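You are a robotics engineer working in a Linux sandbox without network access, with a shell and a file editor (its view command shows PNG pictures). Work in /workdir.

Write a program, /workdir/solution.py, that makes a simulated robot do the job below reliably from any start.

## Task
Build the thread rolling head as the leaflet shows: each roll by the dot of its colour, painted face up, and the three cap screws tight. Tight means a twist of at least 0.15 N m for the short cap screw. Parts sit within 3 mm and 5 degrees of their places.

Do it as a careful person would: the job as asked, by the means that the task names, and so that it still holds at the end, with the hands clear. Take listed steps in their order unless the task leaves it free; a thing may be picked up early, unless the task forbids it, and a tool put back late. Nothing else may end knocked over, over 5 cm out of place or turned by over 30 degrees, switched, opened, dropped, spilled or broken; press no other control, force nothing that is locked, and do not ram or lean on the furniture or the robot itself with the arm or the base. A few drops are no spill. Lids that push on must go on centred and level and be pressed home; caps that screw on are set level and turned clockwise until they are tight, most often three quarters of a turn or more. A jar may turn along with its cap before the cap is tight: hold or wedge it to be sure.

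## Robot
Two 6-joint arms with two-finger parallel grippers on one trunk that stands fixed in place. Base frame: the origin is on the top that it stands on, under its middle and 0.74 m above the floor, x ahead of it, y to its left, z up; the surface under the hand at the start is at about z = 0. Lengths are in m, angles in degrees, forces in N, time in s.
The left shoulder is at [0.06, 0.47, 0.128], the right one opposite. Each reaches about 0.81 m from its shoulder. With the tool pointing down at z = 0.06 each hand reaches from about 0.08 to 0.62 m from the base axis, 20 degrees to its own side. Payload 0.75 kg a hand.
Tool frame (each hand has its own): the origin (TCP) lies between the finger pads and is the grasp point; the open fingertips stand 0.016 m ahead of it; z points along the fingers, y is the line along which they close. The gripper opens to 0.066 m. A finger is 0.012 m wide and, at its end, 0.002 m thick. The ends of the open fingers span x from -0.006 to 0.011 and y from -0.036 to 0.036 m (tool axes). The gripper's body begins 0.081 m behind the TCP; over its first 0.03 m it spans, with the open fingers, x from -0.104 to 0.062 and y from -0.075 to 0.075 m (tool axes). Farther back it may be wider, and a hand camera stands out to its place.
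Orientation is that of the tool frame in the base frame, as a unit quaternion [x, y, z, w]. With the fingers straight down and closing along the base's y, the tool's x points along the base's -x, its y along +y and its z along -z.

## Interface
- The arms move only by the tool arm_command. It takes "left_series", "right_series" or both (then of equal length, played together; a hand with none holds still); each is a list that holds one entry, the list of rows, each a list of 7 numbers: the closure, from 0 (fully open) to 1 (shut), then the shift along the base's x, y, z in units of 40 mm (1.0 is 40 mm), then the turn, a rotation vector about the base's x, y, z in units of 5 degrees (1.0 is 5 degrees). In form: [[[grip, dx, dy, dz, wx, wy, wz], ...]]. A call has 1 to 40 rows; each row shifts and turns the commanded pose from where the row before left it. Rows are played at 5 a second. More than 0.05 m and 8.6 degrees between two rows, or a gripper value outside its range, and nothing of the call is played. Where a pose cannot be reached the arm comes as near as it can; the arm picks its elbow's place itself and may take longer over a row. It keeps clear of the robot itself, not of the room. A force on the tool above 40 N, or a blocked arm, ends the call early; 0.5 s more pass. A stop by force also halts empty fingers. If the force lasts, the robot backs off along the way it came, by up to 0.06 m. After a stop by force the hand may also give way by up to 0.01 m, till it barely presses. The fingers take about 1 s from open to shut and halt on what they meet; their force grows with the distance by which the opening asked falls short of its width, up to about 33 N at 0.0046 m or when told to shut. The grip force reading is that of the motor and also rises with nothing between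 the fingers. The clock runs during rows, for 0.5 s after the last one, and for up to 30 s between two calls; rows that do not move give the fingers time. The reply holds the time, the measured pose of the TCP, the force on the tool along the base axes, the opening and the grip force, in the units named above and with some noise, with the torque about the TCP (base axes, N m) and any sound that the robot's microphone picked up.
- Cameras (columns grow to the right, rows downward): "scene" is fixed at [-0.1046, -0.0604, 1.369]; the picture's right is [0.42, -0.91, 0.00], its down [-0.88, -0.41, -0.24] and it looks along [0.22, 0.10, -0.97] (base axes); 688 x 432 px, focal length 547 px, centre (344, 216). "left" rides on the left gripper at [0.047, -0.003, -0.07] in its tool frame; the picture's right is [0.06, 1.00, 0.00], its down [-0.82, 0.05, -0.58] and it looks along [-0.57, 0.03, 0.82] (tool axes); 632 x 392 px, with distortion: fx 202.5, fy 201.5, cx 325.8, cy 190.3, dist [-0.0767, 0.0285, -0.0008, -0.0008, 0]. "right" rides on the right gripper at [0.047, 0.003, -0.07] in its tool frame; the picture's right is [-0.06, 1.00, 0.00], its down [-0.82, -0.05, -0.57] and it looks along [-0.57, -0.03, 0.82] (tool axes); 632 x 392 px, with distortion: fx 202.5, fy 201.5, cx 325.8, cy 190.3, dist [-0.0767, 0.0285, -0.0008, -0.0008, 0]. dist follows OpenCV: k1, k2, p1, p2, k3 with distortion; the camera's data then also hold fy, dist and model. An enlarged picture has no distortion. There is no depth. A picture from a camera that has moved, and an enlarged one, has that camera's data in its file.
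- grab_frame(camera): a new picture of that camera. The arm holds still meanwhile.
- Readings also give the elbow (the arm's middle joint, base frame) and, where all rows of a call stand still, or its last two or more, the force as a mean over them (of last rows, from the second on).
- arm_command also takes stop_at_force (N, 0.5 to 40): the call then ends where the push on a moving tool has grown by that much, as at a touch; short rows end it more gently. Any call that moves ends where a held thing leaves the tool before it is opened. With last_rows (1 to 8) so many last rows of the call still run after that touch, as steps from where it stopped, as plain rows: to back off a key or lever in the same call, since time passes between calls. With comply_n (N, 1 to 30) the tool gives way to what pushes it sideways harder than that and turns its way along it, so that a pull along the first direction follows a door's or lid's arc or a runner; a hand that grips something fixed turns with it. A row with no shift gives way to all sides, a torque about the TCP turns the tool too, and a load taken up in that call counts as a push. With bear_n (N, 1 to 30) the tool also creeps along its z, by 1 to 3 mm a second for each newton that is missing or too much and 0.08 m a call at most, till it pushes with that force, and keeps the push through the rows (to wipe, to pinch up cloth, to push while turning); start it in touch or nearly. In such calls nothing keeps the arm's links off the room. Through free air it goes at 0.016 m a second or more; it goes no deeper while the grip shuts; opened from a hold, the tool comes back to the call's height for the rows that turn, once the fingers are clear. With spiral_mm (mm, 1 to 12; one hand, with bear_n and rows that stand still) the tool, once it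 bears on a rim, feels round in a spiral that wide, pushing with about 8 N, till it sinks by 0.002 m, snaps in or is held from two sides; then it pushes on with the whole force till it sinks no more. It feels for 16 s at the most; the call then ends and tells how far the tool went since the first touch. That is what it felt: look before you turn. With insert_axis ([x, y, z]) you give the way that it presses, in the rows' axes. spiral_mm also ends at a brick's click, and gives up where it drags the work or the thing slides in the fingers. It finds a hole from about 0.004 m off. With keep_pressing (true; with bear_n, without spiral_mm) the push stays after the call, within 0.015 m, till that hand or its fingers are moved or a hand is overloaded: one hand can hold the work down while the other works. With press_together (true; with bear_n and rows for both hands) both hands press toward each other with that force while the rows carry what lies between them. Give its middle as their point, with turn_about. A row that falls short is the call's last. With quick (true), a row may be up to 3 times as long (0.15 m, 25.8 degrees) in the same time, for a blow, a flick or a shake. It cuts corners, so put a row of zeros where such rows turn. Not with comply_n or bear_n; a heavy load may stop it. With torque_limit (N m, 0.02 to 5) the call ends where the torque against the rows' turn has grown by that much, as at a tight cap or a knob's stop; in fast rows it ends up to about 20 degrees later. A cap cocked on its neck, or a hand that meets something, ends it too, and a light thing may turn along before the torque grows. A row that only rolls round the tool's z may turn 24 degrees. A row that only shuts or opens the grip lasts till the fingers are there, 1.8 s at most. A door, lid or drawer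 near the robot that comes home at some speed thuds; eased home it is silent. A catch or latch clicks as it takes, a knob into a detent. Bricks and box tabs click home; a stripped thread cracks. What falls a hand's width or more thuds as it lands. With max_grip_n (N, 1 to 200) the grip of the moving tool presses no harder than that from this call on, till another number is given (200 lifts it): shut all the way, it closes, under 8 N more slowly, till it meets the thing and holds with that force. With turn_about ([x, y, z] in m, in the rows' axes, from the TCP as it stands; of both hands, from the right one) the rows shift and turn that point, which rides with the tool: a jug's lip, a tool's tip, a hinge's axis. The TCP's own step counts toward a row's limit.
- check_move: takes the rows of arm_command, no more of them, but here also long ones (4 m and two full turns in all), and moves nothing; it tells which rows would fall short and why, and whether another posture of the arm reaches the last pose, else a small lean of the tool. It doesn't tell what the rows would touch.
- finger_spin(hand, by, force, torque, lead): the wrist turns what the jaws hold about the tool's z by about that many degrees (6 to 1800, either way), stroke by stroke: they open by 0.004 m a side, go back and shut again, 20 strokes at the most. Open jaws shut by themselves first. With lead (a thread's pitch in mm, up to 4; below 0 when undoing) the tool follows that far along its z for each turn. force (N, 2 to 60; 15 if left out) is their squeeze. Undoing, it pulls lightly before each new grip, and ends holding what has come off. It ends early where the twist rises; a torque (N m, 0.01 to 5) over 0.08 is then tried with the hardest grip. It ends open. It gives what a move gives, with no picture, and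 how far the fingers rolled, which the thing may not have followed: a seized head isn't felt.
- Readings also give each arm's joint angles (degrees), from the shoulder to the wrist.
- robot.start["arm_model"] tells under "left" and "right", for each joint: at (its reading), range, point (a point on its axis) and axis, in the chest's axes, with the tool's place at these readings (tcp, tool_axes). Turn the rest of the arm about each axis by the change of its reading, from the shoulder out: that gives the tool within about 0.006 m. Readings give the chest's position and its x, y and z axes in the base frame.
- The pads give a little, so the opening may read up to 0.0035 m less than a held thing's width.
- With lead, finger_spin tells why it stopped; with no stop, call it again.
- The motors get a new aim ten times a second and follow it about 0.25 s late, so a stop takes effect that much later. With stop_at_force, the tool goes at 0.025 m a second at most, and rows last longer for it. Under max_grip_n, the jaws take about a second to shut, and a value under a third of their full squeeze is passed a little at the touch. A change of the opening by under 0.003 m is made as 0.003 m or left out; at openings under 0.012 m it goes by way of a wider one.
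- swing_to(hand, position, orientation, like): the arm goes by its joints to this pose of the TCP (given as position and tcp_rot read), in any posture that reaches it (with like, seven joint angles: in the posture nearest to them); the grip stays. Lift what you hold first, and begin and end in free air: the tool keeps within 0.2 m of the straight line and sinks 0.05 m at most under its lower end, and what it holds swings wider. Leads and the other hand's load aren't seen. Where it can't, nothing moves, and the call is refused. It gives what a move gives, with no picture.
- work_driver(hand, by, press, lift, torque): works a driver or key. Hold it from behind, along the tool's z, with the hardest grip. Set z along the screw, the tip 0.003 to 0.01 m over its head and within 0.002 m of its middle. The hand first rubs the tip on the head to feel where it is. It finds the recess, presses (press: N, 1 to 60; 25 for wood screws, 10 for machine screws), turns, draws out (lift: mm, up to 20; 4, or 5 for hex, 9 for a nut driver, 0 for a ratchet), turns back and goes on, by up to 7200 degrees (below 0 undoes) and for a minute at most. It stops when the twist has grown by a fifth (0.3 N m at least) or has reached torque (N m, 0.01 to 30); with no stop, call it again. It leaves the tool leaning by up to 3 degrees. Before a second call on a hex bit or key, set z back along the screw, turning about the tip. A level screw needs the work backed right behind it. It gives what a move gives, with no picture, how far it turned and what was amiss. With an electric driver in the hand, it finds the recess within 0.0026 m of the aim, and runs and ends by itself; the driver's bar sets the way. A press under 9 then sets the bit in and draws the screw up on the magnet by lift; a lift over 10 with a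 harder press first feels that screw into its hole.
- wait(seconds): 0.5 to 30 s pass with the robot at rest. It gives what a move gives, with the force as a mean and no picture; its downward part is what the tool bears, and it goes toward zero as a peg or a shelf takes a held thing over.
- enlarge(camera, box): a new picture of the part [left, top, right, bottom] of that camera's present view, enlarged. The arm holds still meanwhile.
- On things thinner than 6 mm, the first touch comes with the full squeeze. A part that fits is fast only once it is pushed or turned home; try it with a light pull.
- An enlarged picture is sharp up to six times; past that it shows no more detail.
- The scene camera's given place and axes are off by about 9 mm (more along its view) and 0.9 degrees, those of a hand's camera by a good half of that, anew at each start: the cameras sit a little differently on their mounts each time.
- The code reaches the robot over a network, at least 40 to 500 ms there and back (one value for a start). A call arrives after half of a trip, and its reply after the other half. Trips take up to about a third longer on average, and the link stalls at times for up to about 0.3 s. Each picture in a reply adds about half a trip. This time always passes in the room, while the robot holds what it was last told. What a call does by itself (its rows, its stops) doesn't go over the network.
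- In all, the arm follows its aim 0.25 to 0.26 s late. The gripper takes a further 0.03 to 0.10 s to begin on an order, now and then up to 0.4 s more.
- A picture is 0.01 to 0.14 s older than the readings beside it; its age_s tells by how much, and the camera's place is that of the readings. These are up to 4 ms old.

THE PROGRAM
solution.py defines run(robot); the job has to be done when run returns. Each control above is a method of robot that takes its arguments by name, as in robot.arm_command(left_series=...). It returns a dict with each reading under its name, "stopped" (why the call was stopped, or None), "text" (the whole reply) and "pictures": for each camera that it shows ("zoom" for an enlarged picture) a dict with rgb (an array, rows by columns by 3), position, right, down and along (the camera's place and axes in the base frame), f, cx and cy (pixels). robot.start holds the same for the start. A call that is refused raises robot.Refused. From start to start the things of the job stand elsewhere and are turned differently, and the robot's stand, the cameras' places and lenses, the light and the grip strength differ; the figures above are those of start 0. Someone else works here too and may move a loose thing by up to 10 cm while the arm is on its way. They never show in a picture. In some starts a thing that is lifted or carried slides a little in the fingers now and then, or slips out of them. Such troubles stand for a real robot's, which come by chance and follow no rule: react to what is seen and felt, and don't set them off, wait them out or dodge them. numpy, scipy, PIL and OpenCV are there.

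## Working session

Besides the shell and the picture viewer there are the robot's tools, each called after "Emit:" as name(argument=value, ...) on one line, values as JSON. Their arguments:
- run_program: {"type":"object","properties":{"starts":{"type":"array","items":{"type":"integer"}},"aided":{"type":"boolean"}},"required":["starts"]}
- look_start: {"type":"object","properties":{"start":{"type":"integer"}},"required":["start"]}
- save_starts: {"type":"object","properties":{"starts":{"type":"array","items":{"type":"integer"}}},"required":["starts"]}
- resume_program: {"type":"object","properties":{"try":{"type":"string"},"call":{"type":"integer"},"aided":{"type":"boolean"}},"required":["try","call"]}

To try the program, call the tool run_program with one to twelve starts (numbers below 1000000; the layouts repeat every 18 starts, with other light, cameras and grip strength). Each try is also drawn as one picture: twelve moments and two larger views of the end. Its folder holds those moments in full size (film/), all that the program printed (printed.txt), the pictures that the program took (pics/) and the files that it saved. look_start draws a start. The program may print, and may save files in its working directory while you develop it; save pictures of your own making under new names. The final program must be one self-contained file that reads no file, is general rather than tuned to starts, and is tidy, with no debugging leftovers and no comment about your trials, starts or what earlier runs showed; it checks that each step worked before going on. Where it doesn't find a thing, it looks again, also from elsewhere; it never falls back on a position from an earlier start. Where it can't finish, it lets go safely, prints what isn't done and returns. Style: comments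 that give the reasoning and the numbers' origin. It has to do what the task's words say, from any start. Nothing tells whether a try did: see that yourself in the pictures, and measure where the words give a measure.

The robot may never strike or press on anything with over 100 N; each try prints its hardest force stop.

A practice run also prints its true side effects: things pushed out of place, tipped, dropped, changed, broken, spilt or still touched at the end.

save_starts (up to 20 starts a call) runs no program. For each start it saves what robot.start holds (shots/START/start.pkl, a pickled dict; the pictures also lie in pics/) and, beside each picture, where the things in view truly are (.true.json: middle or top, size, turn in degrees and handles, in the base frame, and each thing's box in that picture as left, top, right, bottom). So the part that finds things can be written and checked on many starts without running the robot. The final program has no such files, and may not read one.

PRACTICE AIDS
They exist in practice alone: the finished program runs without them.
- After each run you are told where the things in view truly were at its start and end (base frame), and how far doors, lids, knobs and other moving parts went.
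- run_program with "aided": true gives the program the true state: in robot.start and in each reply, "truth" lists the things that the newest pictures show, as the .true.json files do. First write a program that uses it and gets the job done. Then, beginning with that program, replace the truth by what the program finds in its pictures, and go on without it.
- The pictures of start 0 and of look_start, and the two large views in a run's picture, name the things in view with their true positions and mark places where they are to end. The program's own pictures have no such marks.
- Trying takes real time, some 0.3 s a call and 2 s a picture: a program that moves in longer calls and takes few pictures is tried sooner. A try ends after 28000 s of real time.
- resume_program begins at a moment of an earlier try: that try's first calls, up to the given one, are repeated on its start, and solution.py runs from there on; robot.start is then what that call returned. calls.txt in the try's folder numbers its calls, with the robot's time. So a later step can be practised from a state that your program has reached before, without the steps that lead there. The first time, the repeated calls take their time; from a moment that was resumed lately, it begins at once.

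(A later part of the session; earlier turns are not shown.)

```bash
cd /workdir && cat src/p0_head.py src/p1_arm.py
```

```text
import itertools
from functools import cached_property

import cv2
import numpy as np
from scipy.optimize import least_squares
from scipy.spatial import ConvexHull
from scipy.spatial.transform import Rotation

# Lengths are in m and angles in rad throughout; MM and DEG only make numbers readable.
MM = 0.001
DEG = np.pi / 180
EX, EY, EZ = np.eye(3)


class Trouble(Exception):
    """A step did not work; the caller may look again and repeat it."""


# ---------------------------------------------------------------- small geometry

def unit(v):
    v = np.asarray(v, float)
    return v / np.maximum(np.linalg.norm(v, axis=-1, keepdims=True), 1e-12)


def length(v):
    return np.linalg.norm(v, axis=-1)


def wrap(a):
    return (a + np.pi) % (2 * np.pi) - np.pi


def turn(v):
    """Rotation matrix of a rotation vector."""
    return Rotation.from_rotvec(v).as_matrix()


def rotvec(R):
    return Rotation.from_matrix(R).as_rotvec()


def about(axis, angle):
    """Rotation matrices about one axis, for an angle or an array of angles."""
    return turn(np.multiply.outer(np.ravel(angle), axis)).reshape(np.shape(angle) + (3, 3))


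def heading(a):
    """Level unit vectors at the given angles from the base's x."""
    return np.stack([np.cos(a), np.sin(a), np.zeros_like(a)], -1)


def angle_between(a, b):
    return np.arccos(np.clip(np.sum(unit(a) * unit(b), -1), -1, 1))


def frame_along(z):
    """Some right-handed frame whose third column is z."""
    z = unit(z)
    x = unit(np.cross(EY if abs(z[1]) < 0.9 else EX, z))
    return np.stack([x, np.cross(z, x), z], -1)


class Pose:
    """A rigid placement: position p and rotation matrix R."""

    def __init__(self, p=(0, 0, 0), R=None):
        self.p = np.array(p, float)
        self.R = np.eye(3) if R is None else np.array(R, float)

    def __mul__(self, other):
        return Pose(self(other.p), self.R @ other.R)

    def __call__(self, points):
        return np.asarray(points) @ self.R.T + self.p

    def inverse(self):
        return Pose(-self.p @ self.R, self.R.T)

    def shifted(self, d):
        return Pose(self.p + d, self.R)

    def nudged(self, x):
        """Shifted by x[:3] and turned in place by x[3:], both along its own axes."""
        return self * Pose(x[:3], turn(x[3:]))

    def toward(self, other, t):
        return Pose(self.p + t * (other.p - self.p), turn(t * rotvec(other.R @ self.R.T)) @ self.R)

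    @property
    def axis(self):
        return self.R[:, 2]

    @property
    def yaw(self):
        return np.arctan2(self.R[1, 0], self.R[0, 0])


def flat(x, y, z=0.0, yaw=0.0):
    """A level pose."""
    return Pose((x, y, z), about(EZ, yaw))


def pointing(yaw, lean=0.0):
    """Tool rotation that points down with its -x side toward yaw, then leans its fingers toward
    that side by lean."""
    return about(EZ, yaw) @ about(EY, np.pi - np.asarray(lean))


class Solid:
    """A convex body, given by its corners; used for what hides what and what would touch what."""

    def __init__(self, corners, planes=None):
        self.corners = np.asarray(corners, float)
        if planes is None:
            planes = np.unique(ConvexHull(self.corners).equations.round(7), axis=0)
        self.planes = planes

    def at(self, pose):
        normals = self.planes[:, :3] @ pose.R.T
        return Solid(pose(self.corners), np.c_[normals, self.planes[:, 3] - normals @ pose.p])

    def gap(self, points):
        """A lower bound of the points' distances from the solid, negative inside."""
        return (points @ self.planes[:, :3].T + self.planes[:, 3]).max(-1)

    def hides(self, eye, points, grow=0.0):
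        """Which of the lines of sight from eye to the points pass through the solid."""
        outside = self.planes[:, :3] @ eye + self.planes[:, 3] - grow
        rate = (points - eye) @ self.planes[:, :3].T
        t = -outside / np.where(np.abs(rate) < 1e-12, 1e-12, rate)
        enter = np.where(rate < 0, t, 0).max(-1)
        leave = np.where(rate >= 0, t, 1).min(-1)
        return enter < np.minimum(leave, 1 - (1.5 * MM + 3 * grow) / length(points - eye))

    def with_shadow(self):
        """The solid with all that lies under it."""
        return Solid(np.vstack([self.corners, self.corners * (1, 1, 0) - 0.05 * EZ]))

    def skin(self, spacing=6 * MM):
        """Points all over the surface, about that far apart."""
        points = []
        for a, b, c in self.corners[ConvexHull(self.corners).simplices]:
            n = int(max(length(a - b), length(b - c), length(c - a)) / spacing * 1.5) + 1
            u, v = np.mgrid[:n + 1, :n + 1].reshape(2, -1) / n
            points.append((a + np.outer(u, b - a) + np.outer(v, c - a))[u + v <= 1 + 1e-9])
        points = np.vstack(points)
        return points[np.unique(np.round(points / spacing), axis=0, return_index=True)[1]]


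def rim(radius, z, centre=(0, 0), count=12):
    a = np.arange(count) * 2 * np.pi / count
    return radius * heading(a) + (centre[0], centre[1], z)


def drum(radius, z0, z1, centre=(0, 0), count=16):
    """An upright cylinder, in mm."""
    return Solid(np.vstack([rim(radius, z, centre, count) for z in (z0, z1)]) * MM)


def brick(xs, ys, zs):
    """A box between pairs of coordinates, in mm."""
    return Solid(np.array([(x, y, z) for x in xs for y in ys for z in zs]) * MM)


# ---------------------------------------------------------------- the arms

# The upper arm is cranked, 0.06 m aside on 0.30 m, so it leads the shoulder's reading by this.
CRANK = np.arctan2(0.06, 0.30)
# Joint ranges of robot.start["arm_model"] less a reserve. The elbow also stays off the stretched
# arm (11 degrees) and the wrist off its singular straight position.
JOINT_LOW = np.array([-172, -101, 28, -172, 8, -172]) * DEG
JOINT_HIGH = np.array([172, 68, 175, 172, 124, 172]) * DEG
# The robot keeps an arm from turning more than 77 degrees toward its trunk (check_move tells).
WAIST_INWARD = 76.7 * DEG
# A planned pose keeps this far from all these limits, to leave room for corrections.
SPARE = np.array([1.2, 3, 7, 20, 4, 10]) * DEG
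FULL_OPENING = 66 * MM
VIEW = (632, 392)                   # a hand camera's picture, in pixels
TIP = 16 * MM                       # the fingertips stand this far ahead of the TCP


class Arm:
    """One arm: its kinematics, their calibration, and moves that allow for joint friction.

    Poses that go in and out are true poses. The readings are motor angles; `offset` turns them
    into true joint angles, `base` is how the arm truly stands, and `mount` is the camera's true
    pose on the tool.
    """

    def __init__(self, robot, name):
        self.robot, self.name = robot, name
        start = robot.start
        model = start["arm_model"][name]
        points = np.array(model["point"])
        self.shoulder = points[1] + start["chest position"]
        self.links = length(np.diff([points[1], points[3], points[5], model["tcp"]], axis=0))
        # The left arm is the right one mirrored: waist and both rolls count the other way.
        way = np.sign(model["axis"][0][2])
        self.signs = np.array([way, 1, 1, way, 1, way])
        self.low, self.high = JOINT_LOW.copy(), JOINT_HIGH.copy()
        (self.high if way > 0 else self.low)[0] = way * WAIST_INWARD
        self.offset, self.base = np.zeros(6), Pose()
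        self.read(start)
        self.lens = start["pictures"][name]
        self.read_mount = self.nominal(self.q).inverse() * camera_pose(self.lens)
        self.mount = self.read_mount
        self.lose_aim()
        self.closure = 0.0
        self.held = None
        self.cast = None                # its camera's colour shift
        self.calibrated = False
        self.shunned = []               # readings at which something went wrong

    # ---- kinematics

    def chain(self, q):
        """Elbow, wrist, TCP, tool rotation and joint axes for joint angles q (..., 6)."""
        q = np.asarray(q)
        waist = about(EZ, q[..., 0])
        fore = waist @ about(EY, q[..., 1] + q[..., 2])
        rolled = fore @ about(EZ, q[..., 3])
        R = rolled @ about(EY, q[..., 4]) @ about(EZ, q[..., 5])
        elbow = self.shoulder + self.links[0] * (waist @ about(EY, q[..., 1] + CRANK))[..., 2]
        wrist = elbow + self.links[1] * fore[..., 2]
        axes = np.stack([waist[..., 2], waist[..., 1], waist[..., 1], fore[..., 2],
                         rolled[..., 1], R[..., 2]], -2)
        return elbow, wrist, wrist + self.links[2] * R[..., 2], R, axes

    def nominal(self, q):
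        return Pose(*self.chain(q)[2:4])

    def inverse(self, p, R):
        """Joint angles for TCP poses (..., 3) and (..., 3, 3), elbow up; NaN beyond the reach."""
        upper, fore, tool = self.links
        w = p - tool * R[..., 2] - self.shoulder
        span = length(w)
        waist = np.arctan2(w[..., 1], w[..., 0])
        slope = np.arctan2(length(w[..., :2]), w[..., 2])
        far = span >= upper + fore
        span = np.clip(span, 0.02, upper + fore - 1e-9)
        shoulder = slope - np.arccos((upper**2 + span**2 - fore**2) / (2 * upper * span)) - CRANK
        forearm = slope + np.arccos((fore**2 + span**2 - upper**2) / (2 * fore * span))
        M = np.swapaxes(about(EZ, waist) @ about(EY, forearm), -1, -2) @ R
        q = np.stack([waist, shoulder, forearm - shoulder, np.arctan2(M[..., 1, 2], M[..., 0, 2]),
                      np.arccos(np.clip(M[..., 2, 2], -1, 1)),
                      np.arctan2(M[..., 2, 1], -M[..., 2, 0])], -1)
        return np.where(far[..., None], np.nan, q)

    def true(self, q):
        return self.base * self.nominal(q + self.offset)

    def solve(self, p, R, spare=0.0):
        """The readings at which the tool truly has these poses; NaN where it cannot."""
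        q = self.inverse(self.base.inverse()(p), self.base.R.T @ R) - self.offset
        fine = np.all((q > self.low + spare) & (q < self.high - spare), -1)
        return np.where(fine[..., None], q, np.nan)

    def tools(self, q):
        """Positions and rotations of the tool for an array of readings."""
        _, _, p, R, _ = self.chain(q + self.offset)
        return self.base(p), self.base.R @ R

    def reaches(self, pose):
        return not np.isnan(self.solve(pose.p, pose.R)[0])

    @property
    def pose(self):
        return self.true(self.q)

    def calibrate(self, views):
        """Find the joints' offsets and the camera's mount from views of one resting thing, each
        the readings and the thing's pose as the camera saw it. Returns the thing's pose in the
        arm's own frame, and the misfit in units of a view's usual error (0.25 mm, 0.12 degrees)."""
        first = self.nominal(views[0][0]) * self.read_mount * views[0][1]
        level, middle = flat(*first.p[:2], 0, first.yaw), 0.04 * EZ
        # How far each unknown may stray. The waist's offset cannot be told from a turned base.
        spread = np.r_[np.array([0.01, 0.6, 0.6, 2.5, 2, 2.5]) * DEG, 0.003, 0.003, 0.007, [0.5 * DEG] * 3,
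                       0.1, 0.1, 0.003, 0.5 * DEG, 0.5 * DEG, 0.5]

        def misses(x):
            x = x * spread
            mount, thing = self.read_mount.nudged(x[6:12]), level.nudged(x[12:])
            seen = [self.nominal(q + x[:6]) * mount * pose for q, pose in views]
            return np.r_[np.ravel([[(s(middle) - thing(middle)) / (0.25 * MM),
                                    rotvec(s.R @ thing.R.T) / (0.12 * DEG)] for s in seen]), x / spread]

        best = least_squares(misses, least_squares(misses, np.zeros(18)).x, loss="soft_l1", f_scale=2)
        x = best.x * spread
        self.offset, self.mount = x[:6], self.read_mount.nudged(x[6:12])
        return level.nudged(x[12:]), np.sqrt(np.mean(best.fun[:-18]**2))

    # ---- readings

    def read(self, reply):
        """Take joint angles from a reply. Their own reading is rounded to 0.1 degree (0.9 mm at
        the tool), so they are refined with the TCP and the elbow, which read to 0.1 mm."""
        get = lambda key: np.array(reply[f"{self.name}_{key}"], float)
        q = get("joint angles")[[0, 1, 3, 4, 5, 6]] * DEG * self.signs
        elbow, wrist, tcp, R, axes = self.chain(q)
        pivots = np.array([self.shoulder, self.shoulder, elbow, wrist, wrist, wrist])
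        at_elbow = np.cross(axes, elbow - pivots) * (np.arange(6) < 2)[:, None]
        A = np.vstack([np.cross(axes, tcp - pivots).T / (0.08 * MM), at_elbow.T / (0.15 * MM),
                       axes.T / (0.06 * DEG), np.eye(6) / (0.04 * DEG)])
        b = np.r_[(get("position") - tcp) / (0.08 * MM), (get("elbow") - elbow) / (0.15 * MM),
                  rotvec(Rotation.from_quat(get("tcp_rot")).as_matrix() @ R.T) / (0.06 * DEG),
                  np.zeros(6)]
        self.q = q + np.linalg.lstsq(A, b, rcond=None)[0]
        self.opening = float(get("gripper_width"))
        self.force = get("ft_force")
        self.reply = reply

    def angles_of(self, picture):
        """The readings at the moment of a picture; the arm creeps a little after a move."""
        tool = camera_pose(picture) * self.read_mount.inverse()
        q = self.inverse(tool.p, tool.R)
        q = self.q + wrap(q - self.q)
        return q if np.all(np.abs(q - self.q) < 3 * DEG) else self.q

    # ---- moves

    def give(self, q):
        """How far each joint sags under the arm's weight, and its slack: how far its aim must lead
        it before friction lets it slide. Both grow with the levers of the links beyond the joint
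        (in m); the factors are fitted to commanded and read angles of slow moves."""
        elbow, wrist, tcp, _, axes = self.chain(q)
        upper, fore, hand = (axes @ np.cross(EZ, link) for link in np.diff([self.shoulder, elbow, wrist, tcp], axis=0))
        on_elbow = 0.75 * fore[2] + 0.3 * hand[2]
        on_shoulder = upper[1] + on_elbow
        sag = np.array([0, 2.6 * on_shoulder, 3 * on_elbow, 3 * hand[3], 3 * hand[4], 0])
        slack = np.array([0.15, 0.1 + 1.7 * abs(on_shoulder), 0.36, 0.15, 0.17, 0.09])
        return sag * DEG, slack * DEG

    def lose_aim(self):
        """Where the robot's aim is not known, it is the one at which the arm would rest so."""
        self.aim = self.q - self.give(self.q)[0]

    def play(self, path, touching=False, pause=0, **limit):
        """Lead the joints through the readings in path, one row each.

        Each joint is aimed against its sag, and ahead by its slack in its direction of travel.
        Returns whether a limit that was given has ended the move.
        """
        rows, at, aim, way = [], self.q.copy(), self.aim, np.zeros(6)
        for q in list(path) + [None] * pause:
            new = aim
            if q is not None:
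                moving = np.abs(q - at) > 0.01 * DEG
                way, at = np.where(moving, np.sign(q - at), way), np.where(moving, q, at)
                sag, slack = self.give(at)
                new = at - sag + way * slack
            a, b = self.nominal(aim), self.nominal(new)
            shift, spin = (b.p - a.p) / 0.04, rotvec(b.R @ a.R.T) / (5 * DEG)
            # A row may shift by 1.25 units and turn by 1.72, or by 4.8 if it only rolls.
            rolls = np.allclose(new[:5], aim[:5], atol=1e-7)
            parts = int(max(length(shift) / 1.24, length(spin) / (4.7 if rolls else 1.7))) + 1
            rows += [[float(self.closure), *(shift / parts).tolist(), *(spin / parts).tolist()]] * parts
            aim = new
        before = self.q  #DBG
        for i in range(0, len(rows), 40):
            self.read(self.robot.arm_command(**{self.name + "_series": [rows[i:i + 40]]}, **limit))
            stop, short = self.reply["stopped"], "out of reach" in self.reply["text"]
            if stop or short:
                self.robot.say('STOP', stop, [l for l in self.reply['text'].split('\n') if 'reach' in l], self.q / DEG, at / DEG)  #DBG
                self.lose_aim()
                if short:
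                    self.shunned.append(at)
                elif limit:
                    return True
                raise Trouble(f"the {self.name} arm was stopped: {stop or 'out of reach'}")
        self.robot.note('play', self.name, at=at, aim=aim, q=self.q, before=before, way=way, touching=touching)  #DBG
        self.aim = aim
        if not touching:            # in touch it is the work that holds a joint back
            self.learn(np.abs(way) * (self.q - at), way[1] != 0)
        return False

    def learn(self, miss, lifting):
        """Put part of what the joints ended up off down to their aims. A move's own scatter is
        about as large as the lasting error, except in height, which a load changes."""
        self.aim = self.aim + 0.4 * miss
        if lifting:
            now, meant = self.nominal(self.q).p, self.nominal(self.q - miss).p
            self.aim[1] += 0.5 * (meant[2] - now[2]) / max(length((now - self.shoulder)[:2]), 0.2)

    def between(self, a, b, step=35 * MM):
        """Rows from readings a to b along a straight line in joint space, easing in and out."""
        ts = np.linspace(0, 1, 9)[:, None]
        _, _, p, R, _ = self.chain(a + ts * (b - a))
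        far = length(np.diff(p, axis=0)).max() * 8
        spin = length(rotvec(R[1:] @ np.swapaxes(R[:-1], 1, 2))).max() * 8
        count = int(max(far / step, spin / (7.6 * DEG))) + 1
        pace = np.ones(count) if count < 3 else np.r_[0.5, np.ones(count - 1), 0.5]
        return list(a + (np.cumsum(pace) / pace.sum())[:, None] * (b - a))

    def line(self, goal, step=25 * MM, start=None):
        """Rows along a straight line of the tool to the pose goal."""
        start = start or self.pose
        count = int(max(length(goal.p - start.p) / step, length(rotvec(goal.R @ start.R.T)) / (7 * DEG))) + 1
        poses = [start.toward(goal, (k + 1) / count) for k in range(count)]
        path = self.solve(np.array([x.p for x in poses]), np.array([x.R for x in poses]))
        if np.isnan(path).any():
            raise Trouble("a pose is out of reach")
        return list(path)

    def ease_to(self, goal, point=np.zeros(3), step=10 * MM, touching=False):
        """A slow straight move that is exact for a point of the tool frame.

        Every joint that moves stops about 0.1 degree off, so the waist and the wrist's joints stay
        as they are if they are nearly right; shoulder and elbow make up for the wrist.
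        """
        path = np.array(self.line(goal, step))
        idle = (np.abs(path - self.q).max(0) < 0.5 * DEG) & (np.arange(6) > 2)
        for q in path:
            place = self.true(q)(point)
            q[idle] = self.q[idle]
            now = self.true(q)(point)
            rates = np.array([self.true(q + 1e-5 * e)(point) - now for e in np.eye(6)[:3]]) / 1e-5
            q[:3] += np.linalg.solve(rates.T, place - now)
        if np.abs(path[:, 0] - self.q[0]).max() * length((goal(point) - self.shoulder)[:2]) < 0.9 * MM:
            path[:, 0] = self.q[0]
        path = [self.q, *path]
        # The first row only takes up the slack, the last is short, and the pause lets it settle.
        path.insert(-1, 0.25 * path[-2] + 0.75 * path[-1])
        path[0] = self.q + np.clip(path[1] - self.q, -0.011 * DEG, 0.011 * DEG)
        self.play(path, touching, pause=3)

    def off_by(self, goal, point=np.zeros(3)):
        return self.pose(point) - goal(point)

    def trim(self, goal, point, across):
        """Turn the waist till a point of the tool is that near to its goal's bearing. The waist
        rests while the tool moves up or down, so this lasts."""
        for _ in range(7):
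            now, there = ((pose(point) - self.shoulder)[:2] for pose in (self.pose, goal))
            angle = wrap(np.arctan2(*there[::-1]) - np.arctan2(*now[::-1]))
            self.robot.say('    trim', angle * length(now) / MM, self.off_by(goal, point) / MM)  #DBG
            if abs(angle) * length(now) < across:
                break
            self.play([self.q + angle * np.eye(6)[0]], pause=2)
            across *= 1.1

    def roll(self, angle, step, **limit):
        """Roll the tool about its z in rows of that step; returns whether the limit ended it."""
        angles = np.linspace(0, angle, int(abs(angle) / step) + 2)
        return self.play(self.q + np.outer(np.r_[0.02 * DEG * np.sign(angle), angles[1:]], np.eye(6)[5]), True, **limit)

    def roll_room(self):
        """The readings of the last joint between which the tool may roll where it is."""
        ends = self.q[5] + np.sort(self.reply[f"{self.name} joints allow a turn about the tool's z of"]) * DEG
        return np.clip(ends + (10 * DEG, -10 * DEG), -160 * DEG, 160 * DEG)

    def set_opening(self, opening):
        """Open or shut the fingers; they halt on what they meet."""
        self.closure = np.clip(1 - opening / FULL_OPENING, 0, 1)
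        self.play([], pause=3)

    # ---- its camera

    def shoot(self, box):
        """An enlarged picture of the box (left, top, right, bottom), moved to fit the view."""
        box, size = np.reshape(box, (2, 2)), np.array(VIEW)
        box = box - np.minimum(box[0], 0) - np.maximum(box[1] - size, 0)
        reply = self.robot.enlarge(camera=self.name, box=np.clip(box, 0, size).astype(int).ravel().tolist())
        return Shot(reply["pictures"]["zoom"], self)

    def shoot_at(self, points, margin):
        """An enlarged picture that holds the points with a margin around them."""
        v = (self.pose * self.mount).inverse()(np.atleast_2d(points))
        depth = np.maximum(v[:, 2:], 0.03)
        xy = np.clip(v[:, :2] / depth, -1.8, 1.8)
        r2 = np.sum(xy**2, 1, keepdims=True)
        k1, k2 = self.lens["dist"][:2]
        pixels = xy * (1 + k1 * r2 + k2 * r2**2) * self.lens["f"] + (self.lens["cx"], self.lens["cy"])
        pad = self.lens["f"] * margin / depth
        low, high = (pixels - pad).min(0), (pixels + pad).max(0)
        half = np.array(VIEW) / 2 * np.clip(((high - low) / VIEW).max(), 1 / 6, 1)  # sharp up to six times
        return self.shoot([(low + high) / 2 - half, (low + high) / 2 + half])


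def camera_pose(picture):
    """A picture's given camera pose, with x right, y down and z along the view."""
    U, _, V = np.linalg.svd(np.array([picture["right"], picture["down"], picture["along"]]).T)
    return Pose(picture["position"], U @ V)
```

```bash
cd /workdir && cat src/p2_vision.py src/p3_shapes.py
```

```text
# ---------------------------------------------------------------- pictures

# Colours are handled as logarithms: brightness, red over green and blue over green. Exposure and
# colour cast then only add constants, which the green mat of the bench gives away.
MAT = np.array([0.0, -0.42, -0.20])         # the mat's own colour in neutral light
ANY, BRIGHTER, DARKER = np.zeros(3), np.array([1.0, 0, 0]), np.array([-1.0, 0, 0])


def opposed(v):
    """Red, green and blue as their mean, red less green and blue less green."""
    return np.dstack([v.mean(2), v[..., 0] - v[..., 1], v[..., 2] - v[..., 1]])


class View:
    """What a hand's camera would see with the tool at some pose."""

    def __init__(self, arm, tool):
        self.arm, self.opening, self.held = arm, arm.opening, arm.held
        self.f, self.size = arm.lens["f"], np.array(VIEW)
        self.centre = self.size / 2
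        self.locate(tool)

    def locate(self, tool):
        self.tool, self.camera = tool, tool * self.arm.mount
        self.fingers = [s.at(tool) for s in fingers(self.opening)]
        self.load = [s.at(tool) for s in self.held.solids] if self.held else []
        self.margin = (1.2 if self.arm.calibrated else 9) * MM      # round the fingers

    def project(self, points):
        v = (np.asarray(points) - self.camera.p) @ self.camera.R
        return v[..., :2] / np.maximum(v[..., 2:], 1e-3) * self.f + self.centre

    def rays(self, pixels):
        v = (np.asarray(pixels, float) - self.centre) / self.f
        return unit(np.concatenate([v, np.ones_like(v[..., :1])], -1) @ self.camera.R.T)

    def on_level(self, pixels, z):
        """Where the pixels' lines of sight meet the level z."""
        rays = self.rays(pixels)
        return self.camera.p + rays * (z - self.camera.p[2]) / np.minimum(rays[..., 2:], -0.05)

    def scale(self, point):
        """Pixels per metre at a point."""
        return self.f / max((point - self.camera.p) @ self.camera.axis, 0.02)

    def sees(self, points, solids=(), past_load=False):
        """Which points are in the picture and not hidden by the hand, its load or the solids."""
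        pixels = self.project(points)
        seen = np.all((pixels > 3) & (pixels < self.size - 4), -1)
        for solid in self.fingers + ([] if past_load else self.load):
            seen &= ~solid.hides(self.camera.p, points, self.margin)
        for solid in solids:
            seen &= ~solid.hides(self.camera.p, points)
        return seen

    def visible(self, shape, pose, solids=(), past_load=False):
        """The visible edge points of a shape, and their share of its outline."""
        outline = shape.outline(pose.inverse()(self.camera.p))
        seen = self.sees(pose(outline[:, 0]), list(solids) + [s.at(pose) for s in shape.hiding], past_load)
        return outline[seen], seen.mean()


class Shot(View):
    """An enlarged picture of a hand's camera."""

    def __init__(self, picture, arm):
        self.q = arm.angles_of(picture)
        super().__init__(arm, arm.true(self.q))
        self.f, self.centre = picture["f"], np.array([picture["cx"], picture["cy"]]) - 0.5
        smooth = cv2.GaussianBlur(np.asarray(picture["rgb"], np.float32), (0, 0), 0.9) + 8
        self.size = np.array(smooth.shape[1::-1])
        self.colours = opposed(np.log(smooth))
        _, red, blue = self.balance()
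        # Edges are located on plain values: in logarithms they would shift toward the dark side.
        self.plain = opposed(smooth / np.exp(np.float32([red, 0, blue])))
        self.rgb = picture["rgb"]; self.fits = []; arm.robot.shot(self)  #DBG

    def balance(self):
        """Shift the colours so that the mat gets its own; keep the last shift if little is seen."""
        sample = self.colours[::4, ::4].reshape(-1, 3)
        known = self.arm.cast
        c = sample - (0 if known is None else known)
        wide = 0.22 if known is None else 0.10
        mat = (np.abs(c[:, 1] - MAT[1]) < wide) & (np.abs(c[:, 2] - MAT[2]) < wide) & (sample[:, 0] > 3.9)
        if mat.mean() > 0.1:
            shift = np.median(sample[mat], 0) - MAT
            self.arm.cast = shift if known is None else np.r_[shift[0], 0.8 * known[1:] + 0.2 * shift[1:]]
        cast = np.float32([4.8, 0, 0] if self.arm.cast is None else self.arm.cast)
        self.colours -= cast
        return cast

    def sample(self, pixels, image=None):
        pixels = np.atleast_3d(np.float32(pixels))
        return cv2.remap(self.colours if image is None else image, pixels[..., 0], pixels[..., 1],
                         cv2.INTER_LINEAR, borderMode=cv2.BORDER_REPLICATE)

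    def share(self, paint, points, solids=(), past_load=False):
        """The share of the points in view that have this colour; NaN if hardly any are in view."""
        seen = self.sees(points, solids, past_load)
        if seen.mean() < 0.25:
            return np.nan
        return is_paint(paint, self.sample(self.project(points[seen])[None])[0]).mean()

    def mask(self, paint):
        """The pixels of one colour, but for those on the hand and its load."""
        free = np.ones(self.size[::-1], np.uint8)
        for solid in self.fingers + self.load:
            front = solid.corners[(solid.corners - self.camera.p) @ self.camera.axis > 0.015]
            hull = cv2.convexHull(np.clip(self.project(front), -9000, 9000).astype(np.int32))
            cv2.fillConvexPoly(free, hull, 0)
        free = cv2.distanceTransform(free, cv2.DIST_L2, 3) > self.scale(self.tool.p) * self.margin
        return is_paint(paint, self.colours) & free

    def blobs(self, mask, z, least, most):
        """Connected patches of a mask, as they would lie on the level z, if their area (mm^2) fits."""
        count, labels, stats, _ = cv2.connectedComponentsWithStats(mask.astype(np.uint8))
        found = []
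        for i in np.flatnonzero(stats[1:, 4] >= 12) + 1:
            x, y, w, h, _ = stats[i]
            pixels = np.argwhere(labels[y:y + h, x:x + w] == i)[:, ::-1] + (x, y)
            points = self.on_level(pixels, z)
            depth = (points - self.camera.p) @ self.camera.axis
            areas = depth**3 / self.f**2 / max(self.camera.p[2] - z, 0.01) / MM**2
            if least <= areas.sum() <= most:
                found.append(Blob(points, areas, pixels))
        return found


class Blob:
    def __init__(self, points, areas, pixels):
        self.points, self.pixels, self.area = points, pixels, areas.sum()
        self.centre = areas @ points / self.area
        spread, axes = np.linalg.eigh(np.cov(points[:, :2].T, aweights=areas))
        self.width, self.length = np.sqrt(12 * np.maximum(spread, 0))   # of a rectangle that wide
        self.yaw = np.arctan2(axes[1, 1], axes[0, 1])


def is_paint(paint, colours):
    """The colour classes, with brightness counted from the mat's."""
    light, red, blue = np.moveaxis(colours, -1, 0)
    if paint == "red":
        return (red > 0.5) & (red - blue > 0.5) & (blue > -0.5) & (light > -0.9)
    if paint == "yellow":
        return (blue < -0.5) & (red > -0.03) & (red < 0.55) & (light > -0.6)
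    if paint == "blue":
        return (blue > 0.27) & (blue - red > 0.55) & (light > -0.8)
    if paint == "grey":
        return (np.abs(red) < 0.2) & (blue > -0.14) & (blue < 0.22) & (light > -0.6)
    if paint == "pale":
        return (np.abs(red) < 0.2) & (blue > -0.14) & (blue < 0.22) & (light > -0.1)
    if paint == "black":
        return light < -0.7
    return (np.abs(red - MAT[1]) < 0.17) & (np.abs(blue - MAT[2]) < 0.14) & (light > -0.7)


# ---------------------------------------------------------------- fitting shapes to edges
# An outline is an array of edge points, each of four rows: place, tangent, outward direction and
# the change of colour to expect on the way out (zero: any).

def circle(radius, z, centre=(0, 0), change=ANY, count=24):
    """A level circle, in mm."""
    a = (np.arange(count) + 0.5) * 2 * np.pi / count
    out = heading(a)
    return np.stack([(radius * out + (centre[0], centre[1], z)) * MM, heading(a + np.pi / 2), out,
                     np.broadcast_to(change, out.shape)], 1)


def stretch(a, b, out, change=ANY, count=8):
    """A straight edge, in mm."""
    a, b = np.array(a, float), np.array(b, float)
    places = (a + ((np.arange(count) + 0.5) / count)[:, None] * (b - a)) * MM
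    return np.stack(np.broadcast_arrays(places, unit(b - a), unit(out), change), 1)


def polygon(corners, z, change=ANY, spacing=4.0):
    """A level polygon with its corners counter-clockwise, in mm."""
    corners = np.c_[corners, np.full(len(corners), z)]
    return np.vstack([stretch(a, b, np.cross(b - a, EZ), change, int(length(b - a) / spacing) + 1)
                      for a, b in zip(corners, np.roll(corners, -1, 0))])


def silhouette(profile, eye, change=ANY):
    """The contour that a turned part shows to an eye (in m, in the part's frame). The profile
    lists radius and height (in mm) from the middle of its underside to the middle of its top."""
    profile, eye, edges = np.array(profile, float), eye / MM, []
    steps = unit(np.diff(profile, axis=0))
    for (r, z), before, after in zip(profile[1:], steps, steps[1:]):
        if before[0] * after[1] <= before[1] * after[0]:
            continue                                    # a hollow corner shows no contour
        ring = circle(r, z, change=change, count=int(3 * r) + 12)
        normals = [dz * ring[:, 2] - dr * EZ for dr, dz in (before, after)]
        faces = [np.sum(n * (eye - ring[:, 0] / MM), 1) > 0 for n in normals]
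        ring[:, 2] = unit(normals[0] + normals[1])
        edges.append(ring[faces[0] != faces[1]])
    for (r, z0), (r1, z1) in zip(profile, profile[1:]):
        if r == r1 and r < length(eye[:2]):
            sides = heading(np.arctan2(eye[1], eye[0]) + np.array([1, -1]) * np.arccos(r / length(eye[:2])))
            count = int((z1 - z0) / 1.5 * length(unit(eye)[:2])) + 1
            edges += [stretch(r * s + z0 * EZ, r * s + z1 * EZ, s, change, count) for s in sides]
    return np.vstack(edges)


def trace(shot, pose, outline):
    """An outline's pixels and their outward normals."""
    points = pose(outline[:, 0])
    pixels = shot.project(points)
    along, out = (shot.project(points + 1e-4 * outline[:, k] @ pose.R.T) - pixels for k in (1, 2))
    normals = unit(along[:, ::-1] * (1, -1))
    return pixels, normals * np.where(np.sum(normals * out, 1) < 0, -1, 1)[:, None]


def steepness(shot, pixels, normals, changes, offsets):
    """How fast the colour changes as expected at offsets along the normals, per pixel and as a
    share of the brightness there."""
    line = pixels[:, None] + offsets[:, None] * normals[:, None]
    ahead, behind = (shot.sample(line + side * normals[:, None], shot.plain) for side in (1, -1))
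    change = (ahead - behind) / (ahead + behind)[..., :1].mean(1, keepdims=True)
    return np.where(changes.any(1)[:, None], np.einsum("ijk,ik->ij", change, changes), length(change))


EDGE = 0.022        # a change per pixel that stands well clear of the pictures' grain


def best_shift(shot, pose, outline, reach):
    """The pose shifted across the line of sight, by up to reach, to where most edges agree."""
    pixels, normals = trace(shot, pose, outline)
    scale = shot.scale(pose(outline[:, 0].mean(0)))
    step = max(1.5, reach * scale / 16)
    grid = np.arange(-reach * scale, reach * scale + step / 2, step)
    shifts = np.stack(np.meshgrid(grid, grid), -1).reshape(-1, 2)
    blurred = cv2.GaussianBlur(shot.colours, (0, 0), step / 2)
    places = pixels + shifts[:, None]
    change = shot.sample(places + normals * step, blurred) - shot.sample(places - normals * step, blurred)
    changes = outline[:, 3]
    strength = np.where(changes.any(1), np.sum(change * changes, -1), length(change))
    votes = np.clip(strength, -0.1, 0.3).mean(1) * (1 - 0.1 * length(shifts) / (reach * scale))
    return shifts[np.argmax(votes)]


def fit(shot, shape, start, sigma, reach=2 * MM, search=0.0, solids=(), in_hand=False):
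    """Move a shape from the pose start until its outline lies on the picture's edges.

    sigma says how far it may stray along and about the base's axes (in hand: the tool's). reach
    is how far off an edge may be at first, search how far to look for the shape as a whole before
    that. The solids may hide pieces of it.
    """
    sigma, pivot = np.asarray(sigma, float), start(shape.middle)
    axes = shot.tool.R if in_hand else np.eye(3)

    def placed(x):
        R = turn(axes @ x[3:])
        return Pose(pivot + axes @ x[:3] + R @ (start.p - pivot), R @ start.R)

    def misses(x):
        return np.sum((shot.project(placed(x)(outline[:, 0])) - targets) * normals, 1)

    def improved(x, weights, soft):
        """One Gauss-Newton step toward the targets; misses above soft (px) count for little."""
        base = misses(x)
        J = np.stack([(misses(x + 1e-5 * e) - base) / 1e-5 for e in np.eye(6)], 1)
        step = np.zeros(6)
        for k in range(4):
            w = weights / (1 + ((base + J @ step) / (soft * (2 if k == 0 else 1)))**2) / max(soft, 1)**2
            step = -np.linalg.solve(J.T @ (J * w[:, None]) + np.diag(sigma**-2), J.T @ (w * base) + x / sigma**2)
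        return x + step

    x, scale = np.zeros(6), shot.scale(pivot)
    for width in [0] * bool(search) + list(np.geomspace(max(reach * scale, 2.5), max(0.4 * MM * scale, 2.0), 4)):
        outline, seen = shot.visible(shape, placed(x), solids, in_hand)
        if len(outline) < 8:
            return Thing(shape, start, 0.0, seen)
        pixels, normals = trace(shot, placed(x), outline)
        if not width:
            targets = pixels + best_shift(shot, start, outline, search)
            x = improved(x, 1e3, 30)
            continue
        # Each edge point goes for the steepest change near it, located between the samples.
        offsets = np.arange(-width, width + 0.25, 0.5)
        steep = steepness(shot, pixels, normals, outline[:, 3], offsets)
        peak = (steep[:, 1:-1] >= steep[:, :-2]) & (steep[:, 1:-1] >= steep[:, 2:])
        liking = np.sqrt(np.maximum(steep[:, 1:-1], 0)) * peak * np.exp(-0.5 * (offsets[1:-1] / width)**2)
        k, i = np.argmax(liking, 1) + 1, np.arange(len(outline))
        a, b, c = steep[i, k - 1], steep[i, k], steep[i, k + 1]
        offset = offsets[k] + 0.5 * np.clip(0.5 * (a - c) / np.minimum(a - 2 * b + c, -1e-9), -1, 1)
        weights = np.clip(b / EDGE - 0.4, 0, 1) * peak[i, k - 1]
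        targets = pixels + offset[:, None] * normals
        x = improved(x, weights, width / 3)
    good = weights * (np.abs(misses(x)) < max(1.0, 0.3 * MM * scale))
    shot.fits.append((shot.project(placed(x)(outline[:, 0])), good))  #DBG
    return Thing(shape, placed(x), good.mean(), seen, scale, outline[good > 0.5, 0])


# ---------------------------------------------------------------- shapes
# Sizes are in mm, measured on close pictures. Each part's frame has its origin in the middle of
# its underside and z up, as the part sits in the finished head.

def taper(*sections):
    """A solid through rectangles, each given as z, (x from, to), (y from, to), in mm."""
    return Solid(np.array([(x, y, z) for z, xs, ys in sections for x in xs for y in ys]) * MM)


# The hand in the tool frame. The fingers close in toward their tips, so that is where they pinch.
FINGER = taper((16, (-2, 9), (0, 2.5)), (-35, (-24, 24), (4, 24)), (-52, (-30, 28), (6, 28)),
               (-81, (-22, 22), (8, 28)))
PINCH = np.array([3.0, 0, 13]) * MM
HAND = [brick((-24, 24), (-75, 75), (-111, -79)),           # the rail
        brick((20, 64), (-12, 12), (-90, -64)),             # the camera
        brick((-110, -20), (-26, 26), (-140, -88)),         # the housing opposite it
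        drum(38, -240, -110, count=8)]                      # the wrist


def fingers(opening):
    return [FINGER.at(Pose(side * opening / 2 * EY, np.diag([1, side, 1]))) for side in (1, -1)]


class Shape:
    """What a kind of thing looks like and what room it takes.

    top and under are the edges on its upper and lower faces, profile is that of a turned part
    (contour: how its colour differs from the mat's), and hiding are solids that may hide its own
    edges. A part to be handled has the width that the fingers grip, at the height grip.
    """

    def __init__(self, name, solids, top=(), under=(), profile=None, contour=ANY, hiding=(), width=0, grip=0):
        self.name, self.solids, self.hiding = name, list(solids), list(hiding)
        self.top, self.under = (np.vstack([np.zeros((0, 4, 3)), *edges]) for edges in (top, under))
        self.profile, self.contour = profile, contour
        self.width, self.grip = width * MM, grip * MM * EZ
        self.corners = np.vstack([s.corners for s in self.solids])
        self.height = self.corners[:, 2].max()
        self.middle = self.height / 2 * EZ

    def outline(self, eye):
        edges = [self.top[self.top[:, 0, 2] < eye[2]], self.under[self.under[:, 0, 2] > eye[2]]]
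        return np.vstack(edges + ([silhouette(self.profile, eye, self.contour)] if self.profile else []))

    @cached_property
    def skin(self):
        return np.vstack([s.skin(5 * MM) for s in self.solids])


class Thing:
    """A shape at a pose. If it comes from a picture, proof are the points of its outline that lie
    on real edges, support is their share of the visible ones, seen the share that is visible, and
    scale the pixels per metre."""

    def __init__(self, shape, pose, support=0.0, seen=0.0, scale=0.0, proof=np.zeros((0, 3))):
        self.shape, self.pose, self.support, self.seen, self.proof = shape, pose, support, seen, proof
        self.quality = support**2 * seen * scale
        self.centre = pose(shape.middle)

    @cached_property
    def solids(self):
        return [s.at(self.pose) for s in self.shape.solids]

    @cached_property
    def obstacles(self):
        """Its solids down to the bench: what is clear of these can go straight up."""
        return [s.with_shadow() for s in self.solids]


BODY_TOP, POST_TOP = 34.0, 69.2
JOURNAL, SPINDLE_LENGTH, RING_HEIGHT, ROLL_HEIGHT, PLATE_TOP, SHANK = 13.0, 61.0, 8.5, 26.0, 8.0, 20.0
BLOCK_TOP, BLOCK_FLOOR = 22.0, 5.0
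THIRDS = np.arange(3) * 2 * np.pi / 3
PAINTS = ("red", "blue", "yellow")      # the dots, counter-clockwise from the body's x
DOTS, SEATS, POSTS = (r * heading(THIRDS)[:, :2] for r in (49, 28, -45))
# The way from grey or green toward each colour: brightness, red less green, blue less green.
TOWARD = {"red": unit([0, 1, 0.1]), "blue": unit([0, -0.3, 1]), "yellow": unit([0.3, 0.4, -0.9]),
          "grey": unit([0, 0.9, 0.4])}

BODY = Shape("body", [drum(57, 0, BODY_TOP)] + [drum(7.7, BODY_TOP, POST_TOP, c) for c in POSTS],
             top=[circle(55.85, BODY_TOP, count=72), circle(12.8, BODY_TOP, change=BRIGHTER)]
             + [circle(6.0, BODY_TOP, c, -TOWARD[paint]) for c, paint in zip(DOTS, PAINTS)]
             + [circle(6.05, BODY_TOP, c, BRIGHTER) for c in SEATS]
             + [circle(r, POST_TOP, c, change) for c in POSTS for r, change in ((7.5, DARKER), (4.85, BRIGHTER))],
             hiding=[drum(8, BODY_TOP, POST_TOP - 1, c) for c in POSTS])

SPINDLE = Shape("spindle", [drum(7, JOURNAL, 48), drum(5, 0, SPINDLE_LENGTH)],
                top=[circle(3.8, SPINDLE_LENGTH)], under=[circle(3.8, 0)],
                profile=[(0, 0), (3.8, 0), (4.9, 1.1), (4.9, 13), (6.2, 13), (6.9, 13.7), (6.9, 47.3), (6.2, 48),
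                         (4.9, 48), (4.9, 59.9), (3.8, 61), (0, 61)],
                hiding=[drum(6.7, 14, 47), drum(4.7, 1.5, 59.5)], width=13.8, grip=35)

RING = Shape("ring", [drum(13, 0, RING_HEIGHT)],
             top=[circle(12.5, RING_HEIGHT, change=-TOWARD["yellow"], count=40),
                  circle(8.0, RING_HEIGHT, change=TOWARD["yellow"], count=40)],
             profile=[(0, 0), (12.5, 0), (12.95, 0.45), (12.95, 8.05), (12.5, RING_HEIGHT), (0, RING_HEIGHT)],
             contour=-TOWARD["yellow"], width=25.8, grip=5.5)

ROLLS = [Shape(paint + " roll", [drum(18, 0, ROLL_HEIGHT)],
               top=[circle(15.45, ROLL_HEIGHT, change=-TOWARD[paint], count=48),
                    circle(8.5, ROLL_HEIGHT, change=TOWARD[paint], count=40)],
               under=[circle(7.2, 0, change=BRIGHTER, count=40)],
               profile=[(0, 0), (15.6, 0), (17.9, 2.5), (17.9, 23.5), (15.6, 26), (0, 26)],
               contour=-TOWARD["grey"], width=35.8, grip=17) for paint in PAINTS]

# A flat corner beside each spindle's hole, a blunt one round each screw's.
PLATE_CORNERS = np.array([(about(EZ, a + b) @ (x, y, 0))[:2] for a in THIRDS for b, x, y in
                          ((0, 40.1, 0), (np.pi / 3, 53.9, -6), (np.pi / 3, 55.55, 0), (np.pi / 3, 53.9, 6))])
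PLATE = Shape("plate", [Solid(np.array([(*c, z) for c in PLATE_CORNERS for z in (0, PLATE_TOP)]) * MM),
                        drum(18.2, PLATE_TOP, 22)],
              top=[polygon(PLATE_CORNERS, PLATE_TOP, DARKER)] + [circle(4.75, PLATE_TOP, c, BRIGHTER) for c in POSTS]
              + [circle(5.45, PLATE_TOP, c, BRIGHTER) for c in SEATS],
              profile=[(0, PLATE_TOP), (18.1, PLATE_TOP), (18.1, 22), (0, 22)], contour=BRIGHTER,
              hiding=[drum(17.6, PLATE_TOP + 0.5, 21.5)], width=36.2, grip=15.5)

SCREW = Shape("screw", [drum(6.6, SHANK, 28), drum(4, 0, SHANK)],
              profile=[(0, 0), (2.4, 0), (3.75, 1.5), (3.75, 20), (6.1, 20), (6.45, 20.3), (6.45, 27.6), (6.05, 28),
                       (0, 28)],
              contour=BRIGHTER, hiding=[drum(6.2, 20.4, 27.5), drum(3.5, 1.5, 20)], width=12.9, grip=24)


def block(name, half, holes, more=()):
    """A block with clipped corners, 44 mm wide; holes are its places for parts, along its x."""
    corners = [(half, -19), (half, 19), (half - 3, 22), (3 - half, 22),
               (-half, 19), (-half, -19), (3 - half, -22), (half - 3, -22)]
    shape = Shape(name, [brick((-half, half), (-22, 22), (0, BLOCK_TOP)), *more], [polygon(corners, BLOCK_TOP, DARKER)])
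    shape.half, shape.holes = half * MM, [Pose(np.array([x, 0, BLOCK_FLOOR]) * MM) for x in holes]
    return shape


SPINDLE_BLOCK = block("spindle block", 65.8, (-44, 0, 44))
# The hex key stands in a tube at the +x end, its handle across the block; it may lean a little.
KEY = np.array([66, 0, 116]) * MM
SCREW_BLOCK = block("screw block", 87.8, (-66, -22, 22),
                    [drum(8, BLOCK_TOP, 105, (66, 0)), brick((54, 78), (-39, 39), (104, 126))])
# The leaflet leans back from its front edge (along y) on a stand.
LEAFLET = Shape("leaflet", [taper((0, (-3, 200), (-225, 225)), (3, (-3, 200), (-225, 225)), (260, (170, 200), (-225, 225)))])
# Until the bench has been seen, anything up to the key's height may stand anywhere on it, and the
# leaflet right behind that.
UNSEEN = Shape("unseen", [brick((-200, 900), (-900, 900), (0, 130)),
                          taper((0, (430, 900), (-900, 900)), (400, (690, 900), (-900, 900)))])
# The robot's own trunk, and the stand of either arm.
TRUNK = Shape("trunk", [drum(62, 0, 600, count=8)])
STAND = Shape("arm's stand", [drum(112, 0, 15, count=12), drum(75, 0, 130, count=8)])


def resting(shape, place, yaw=0.0, tilt=0.0):
    """The pose of a shape that rests on the bench with its middle over place, its top tilted
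    toward yaw."""
    R = about(EZ, yaw) @ about(EY, tilt)
    middle = R @ shape.middle
    return Pose((place[0] - middle[0], place[1] - middle[1], -(shape.corners @ R[2]).min()), R)


SCREW_TILT = 81 * DEG       # a lying screw rests on the rim of its head and on its tip
```

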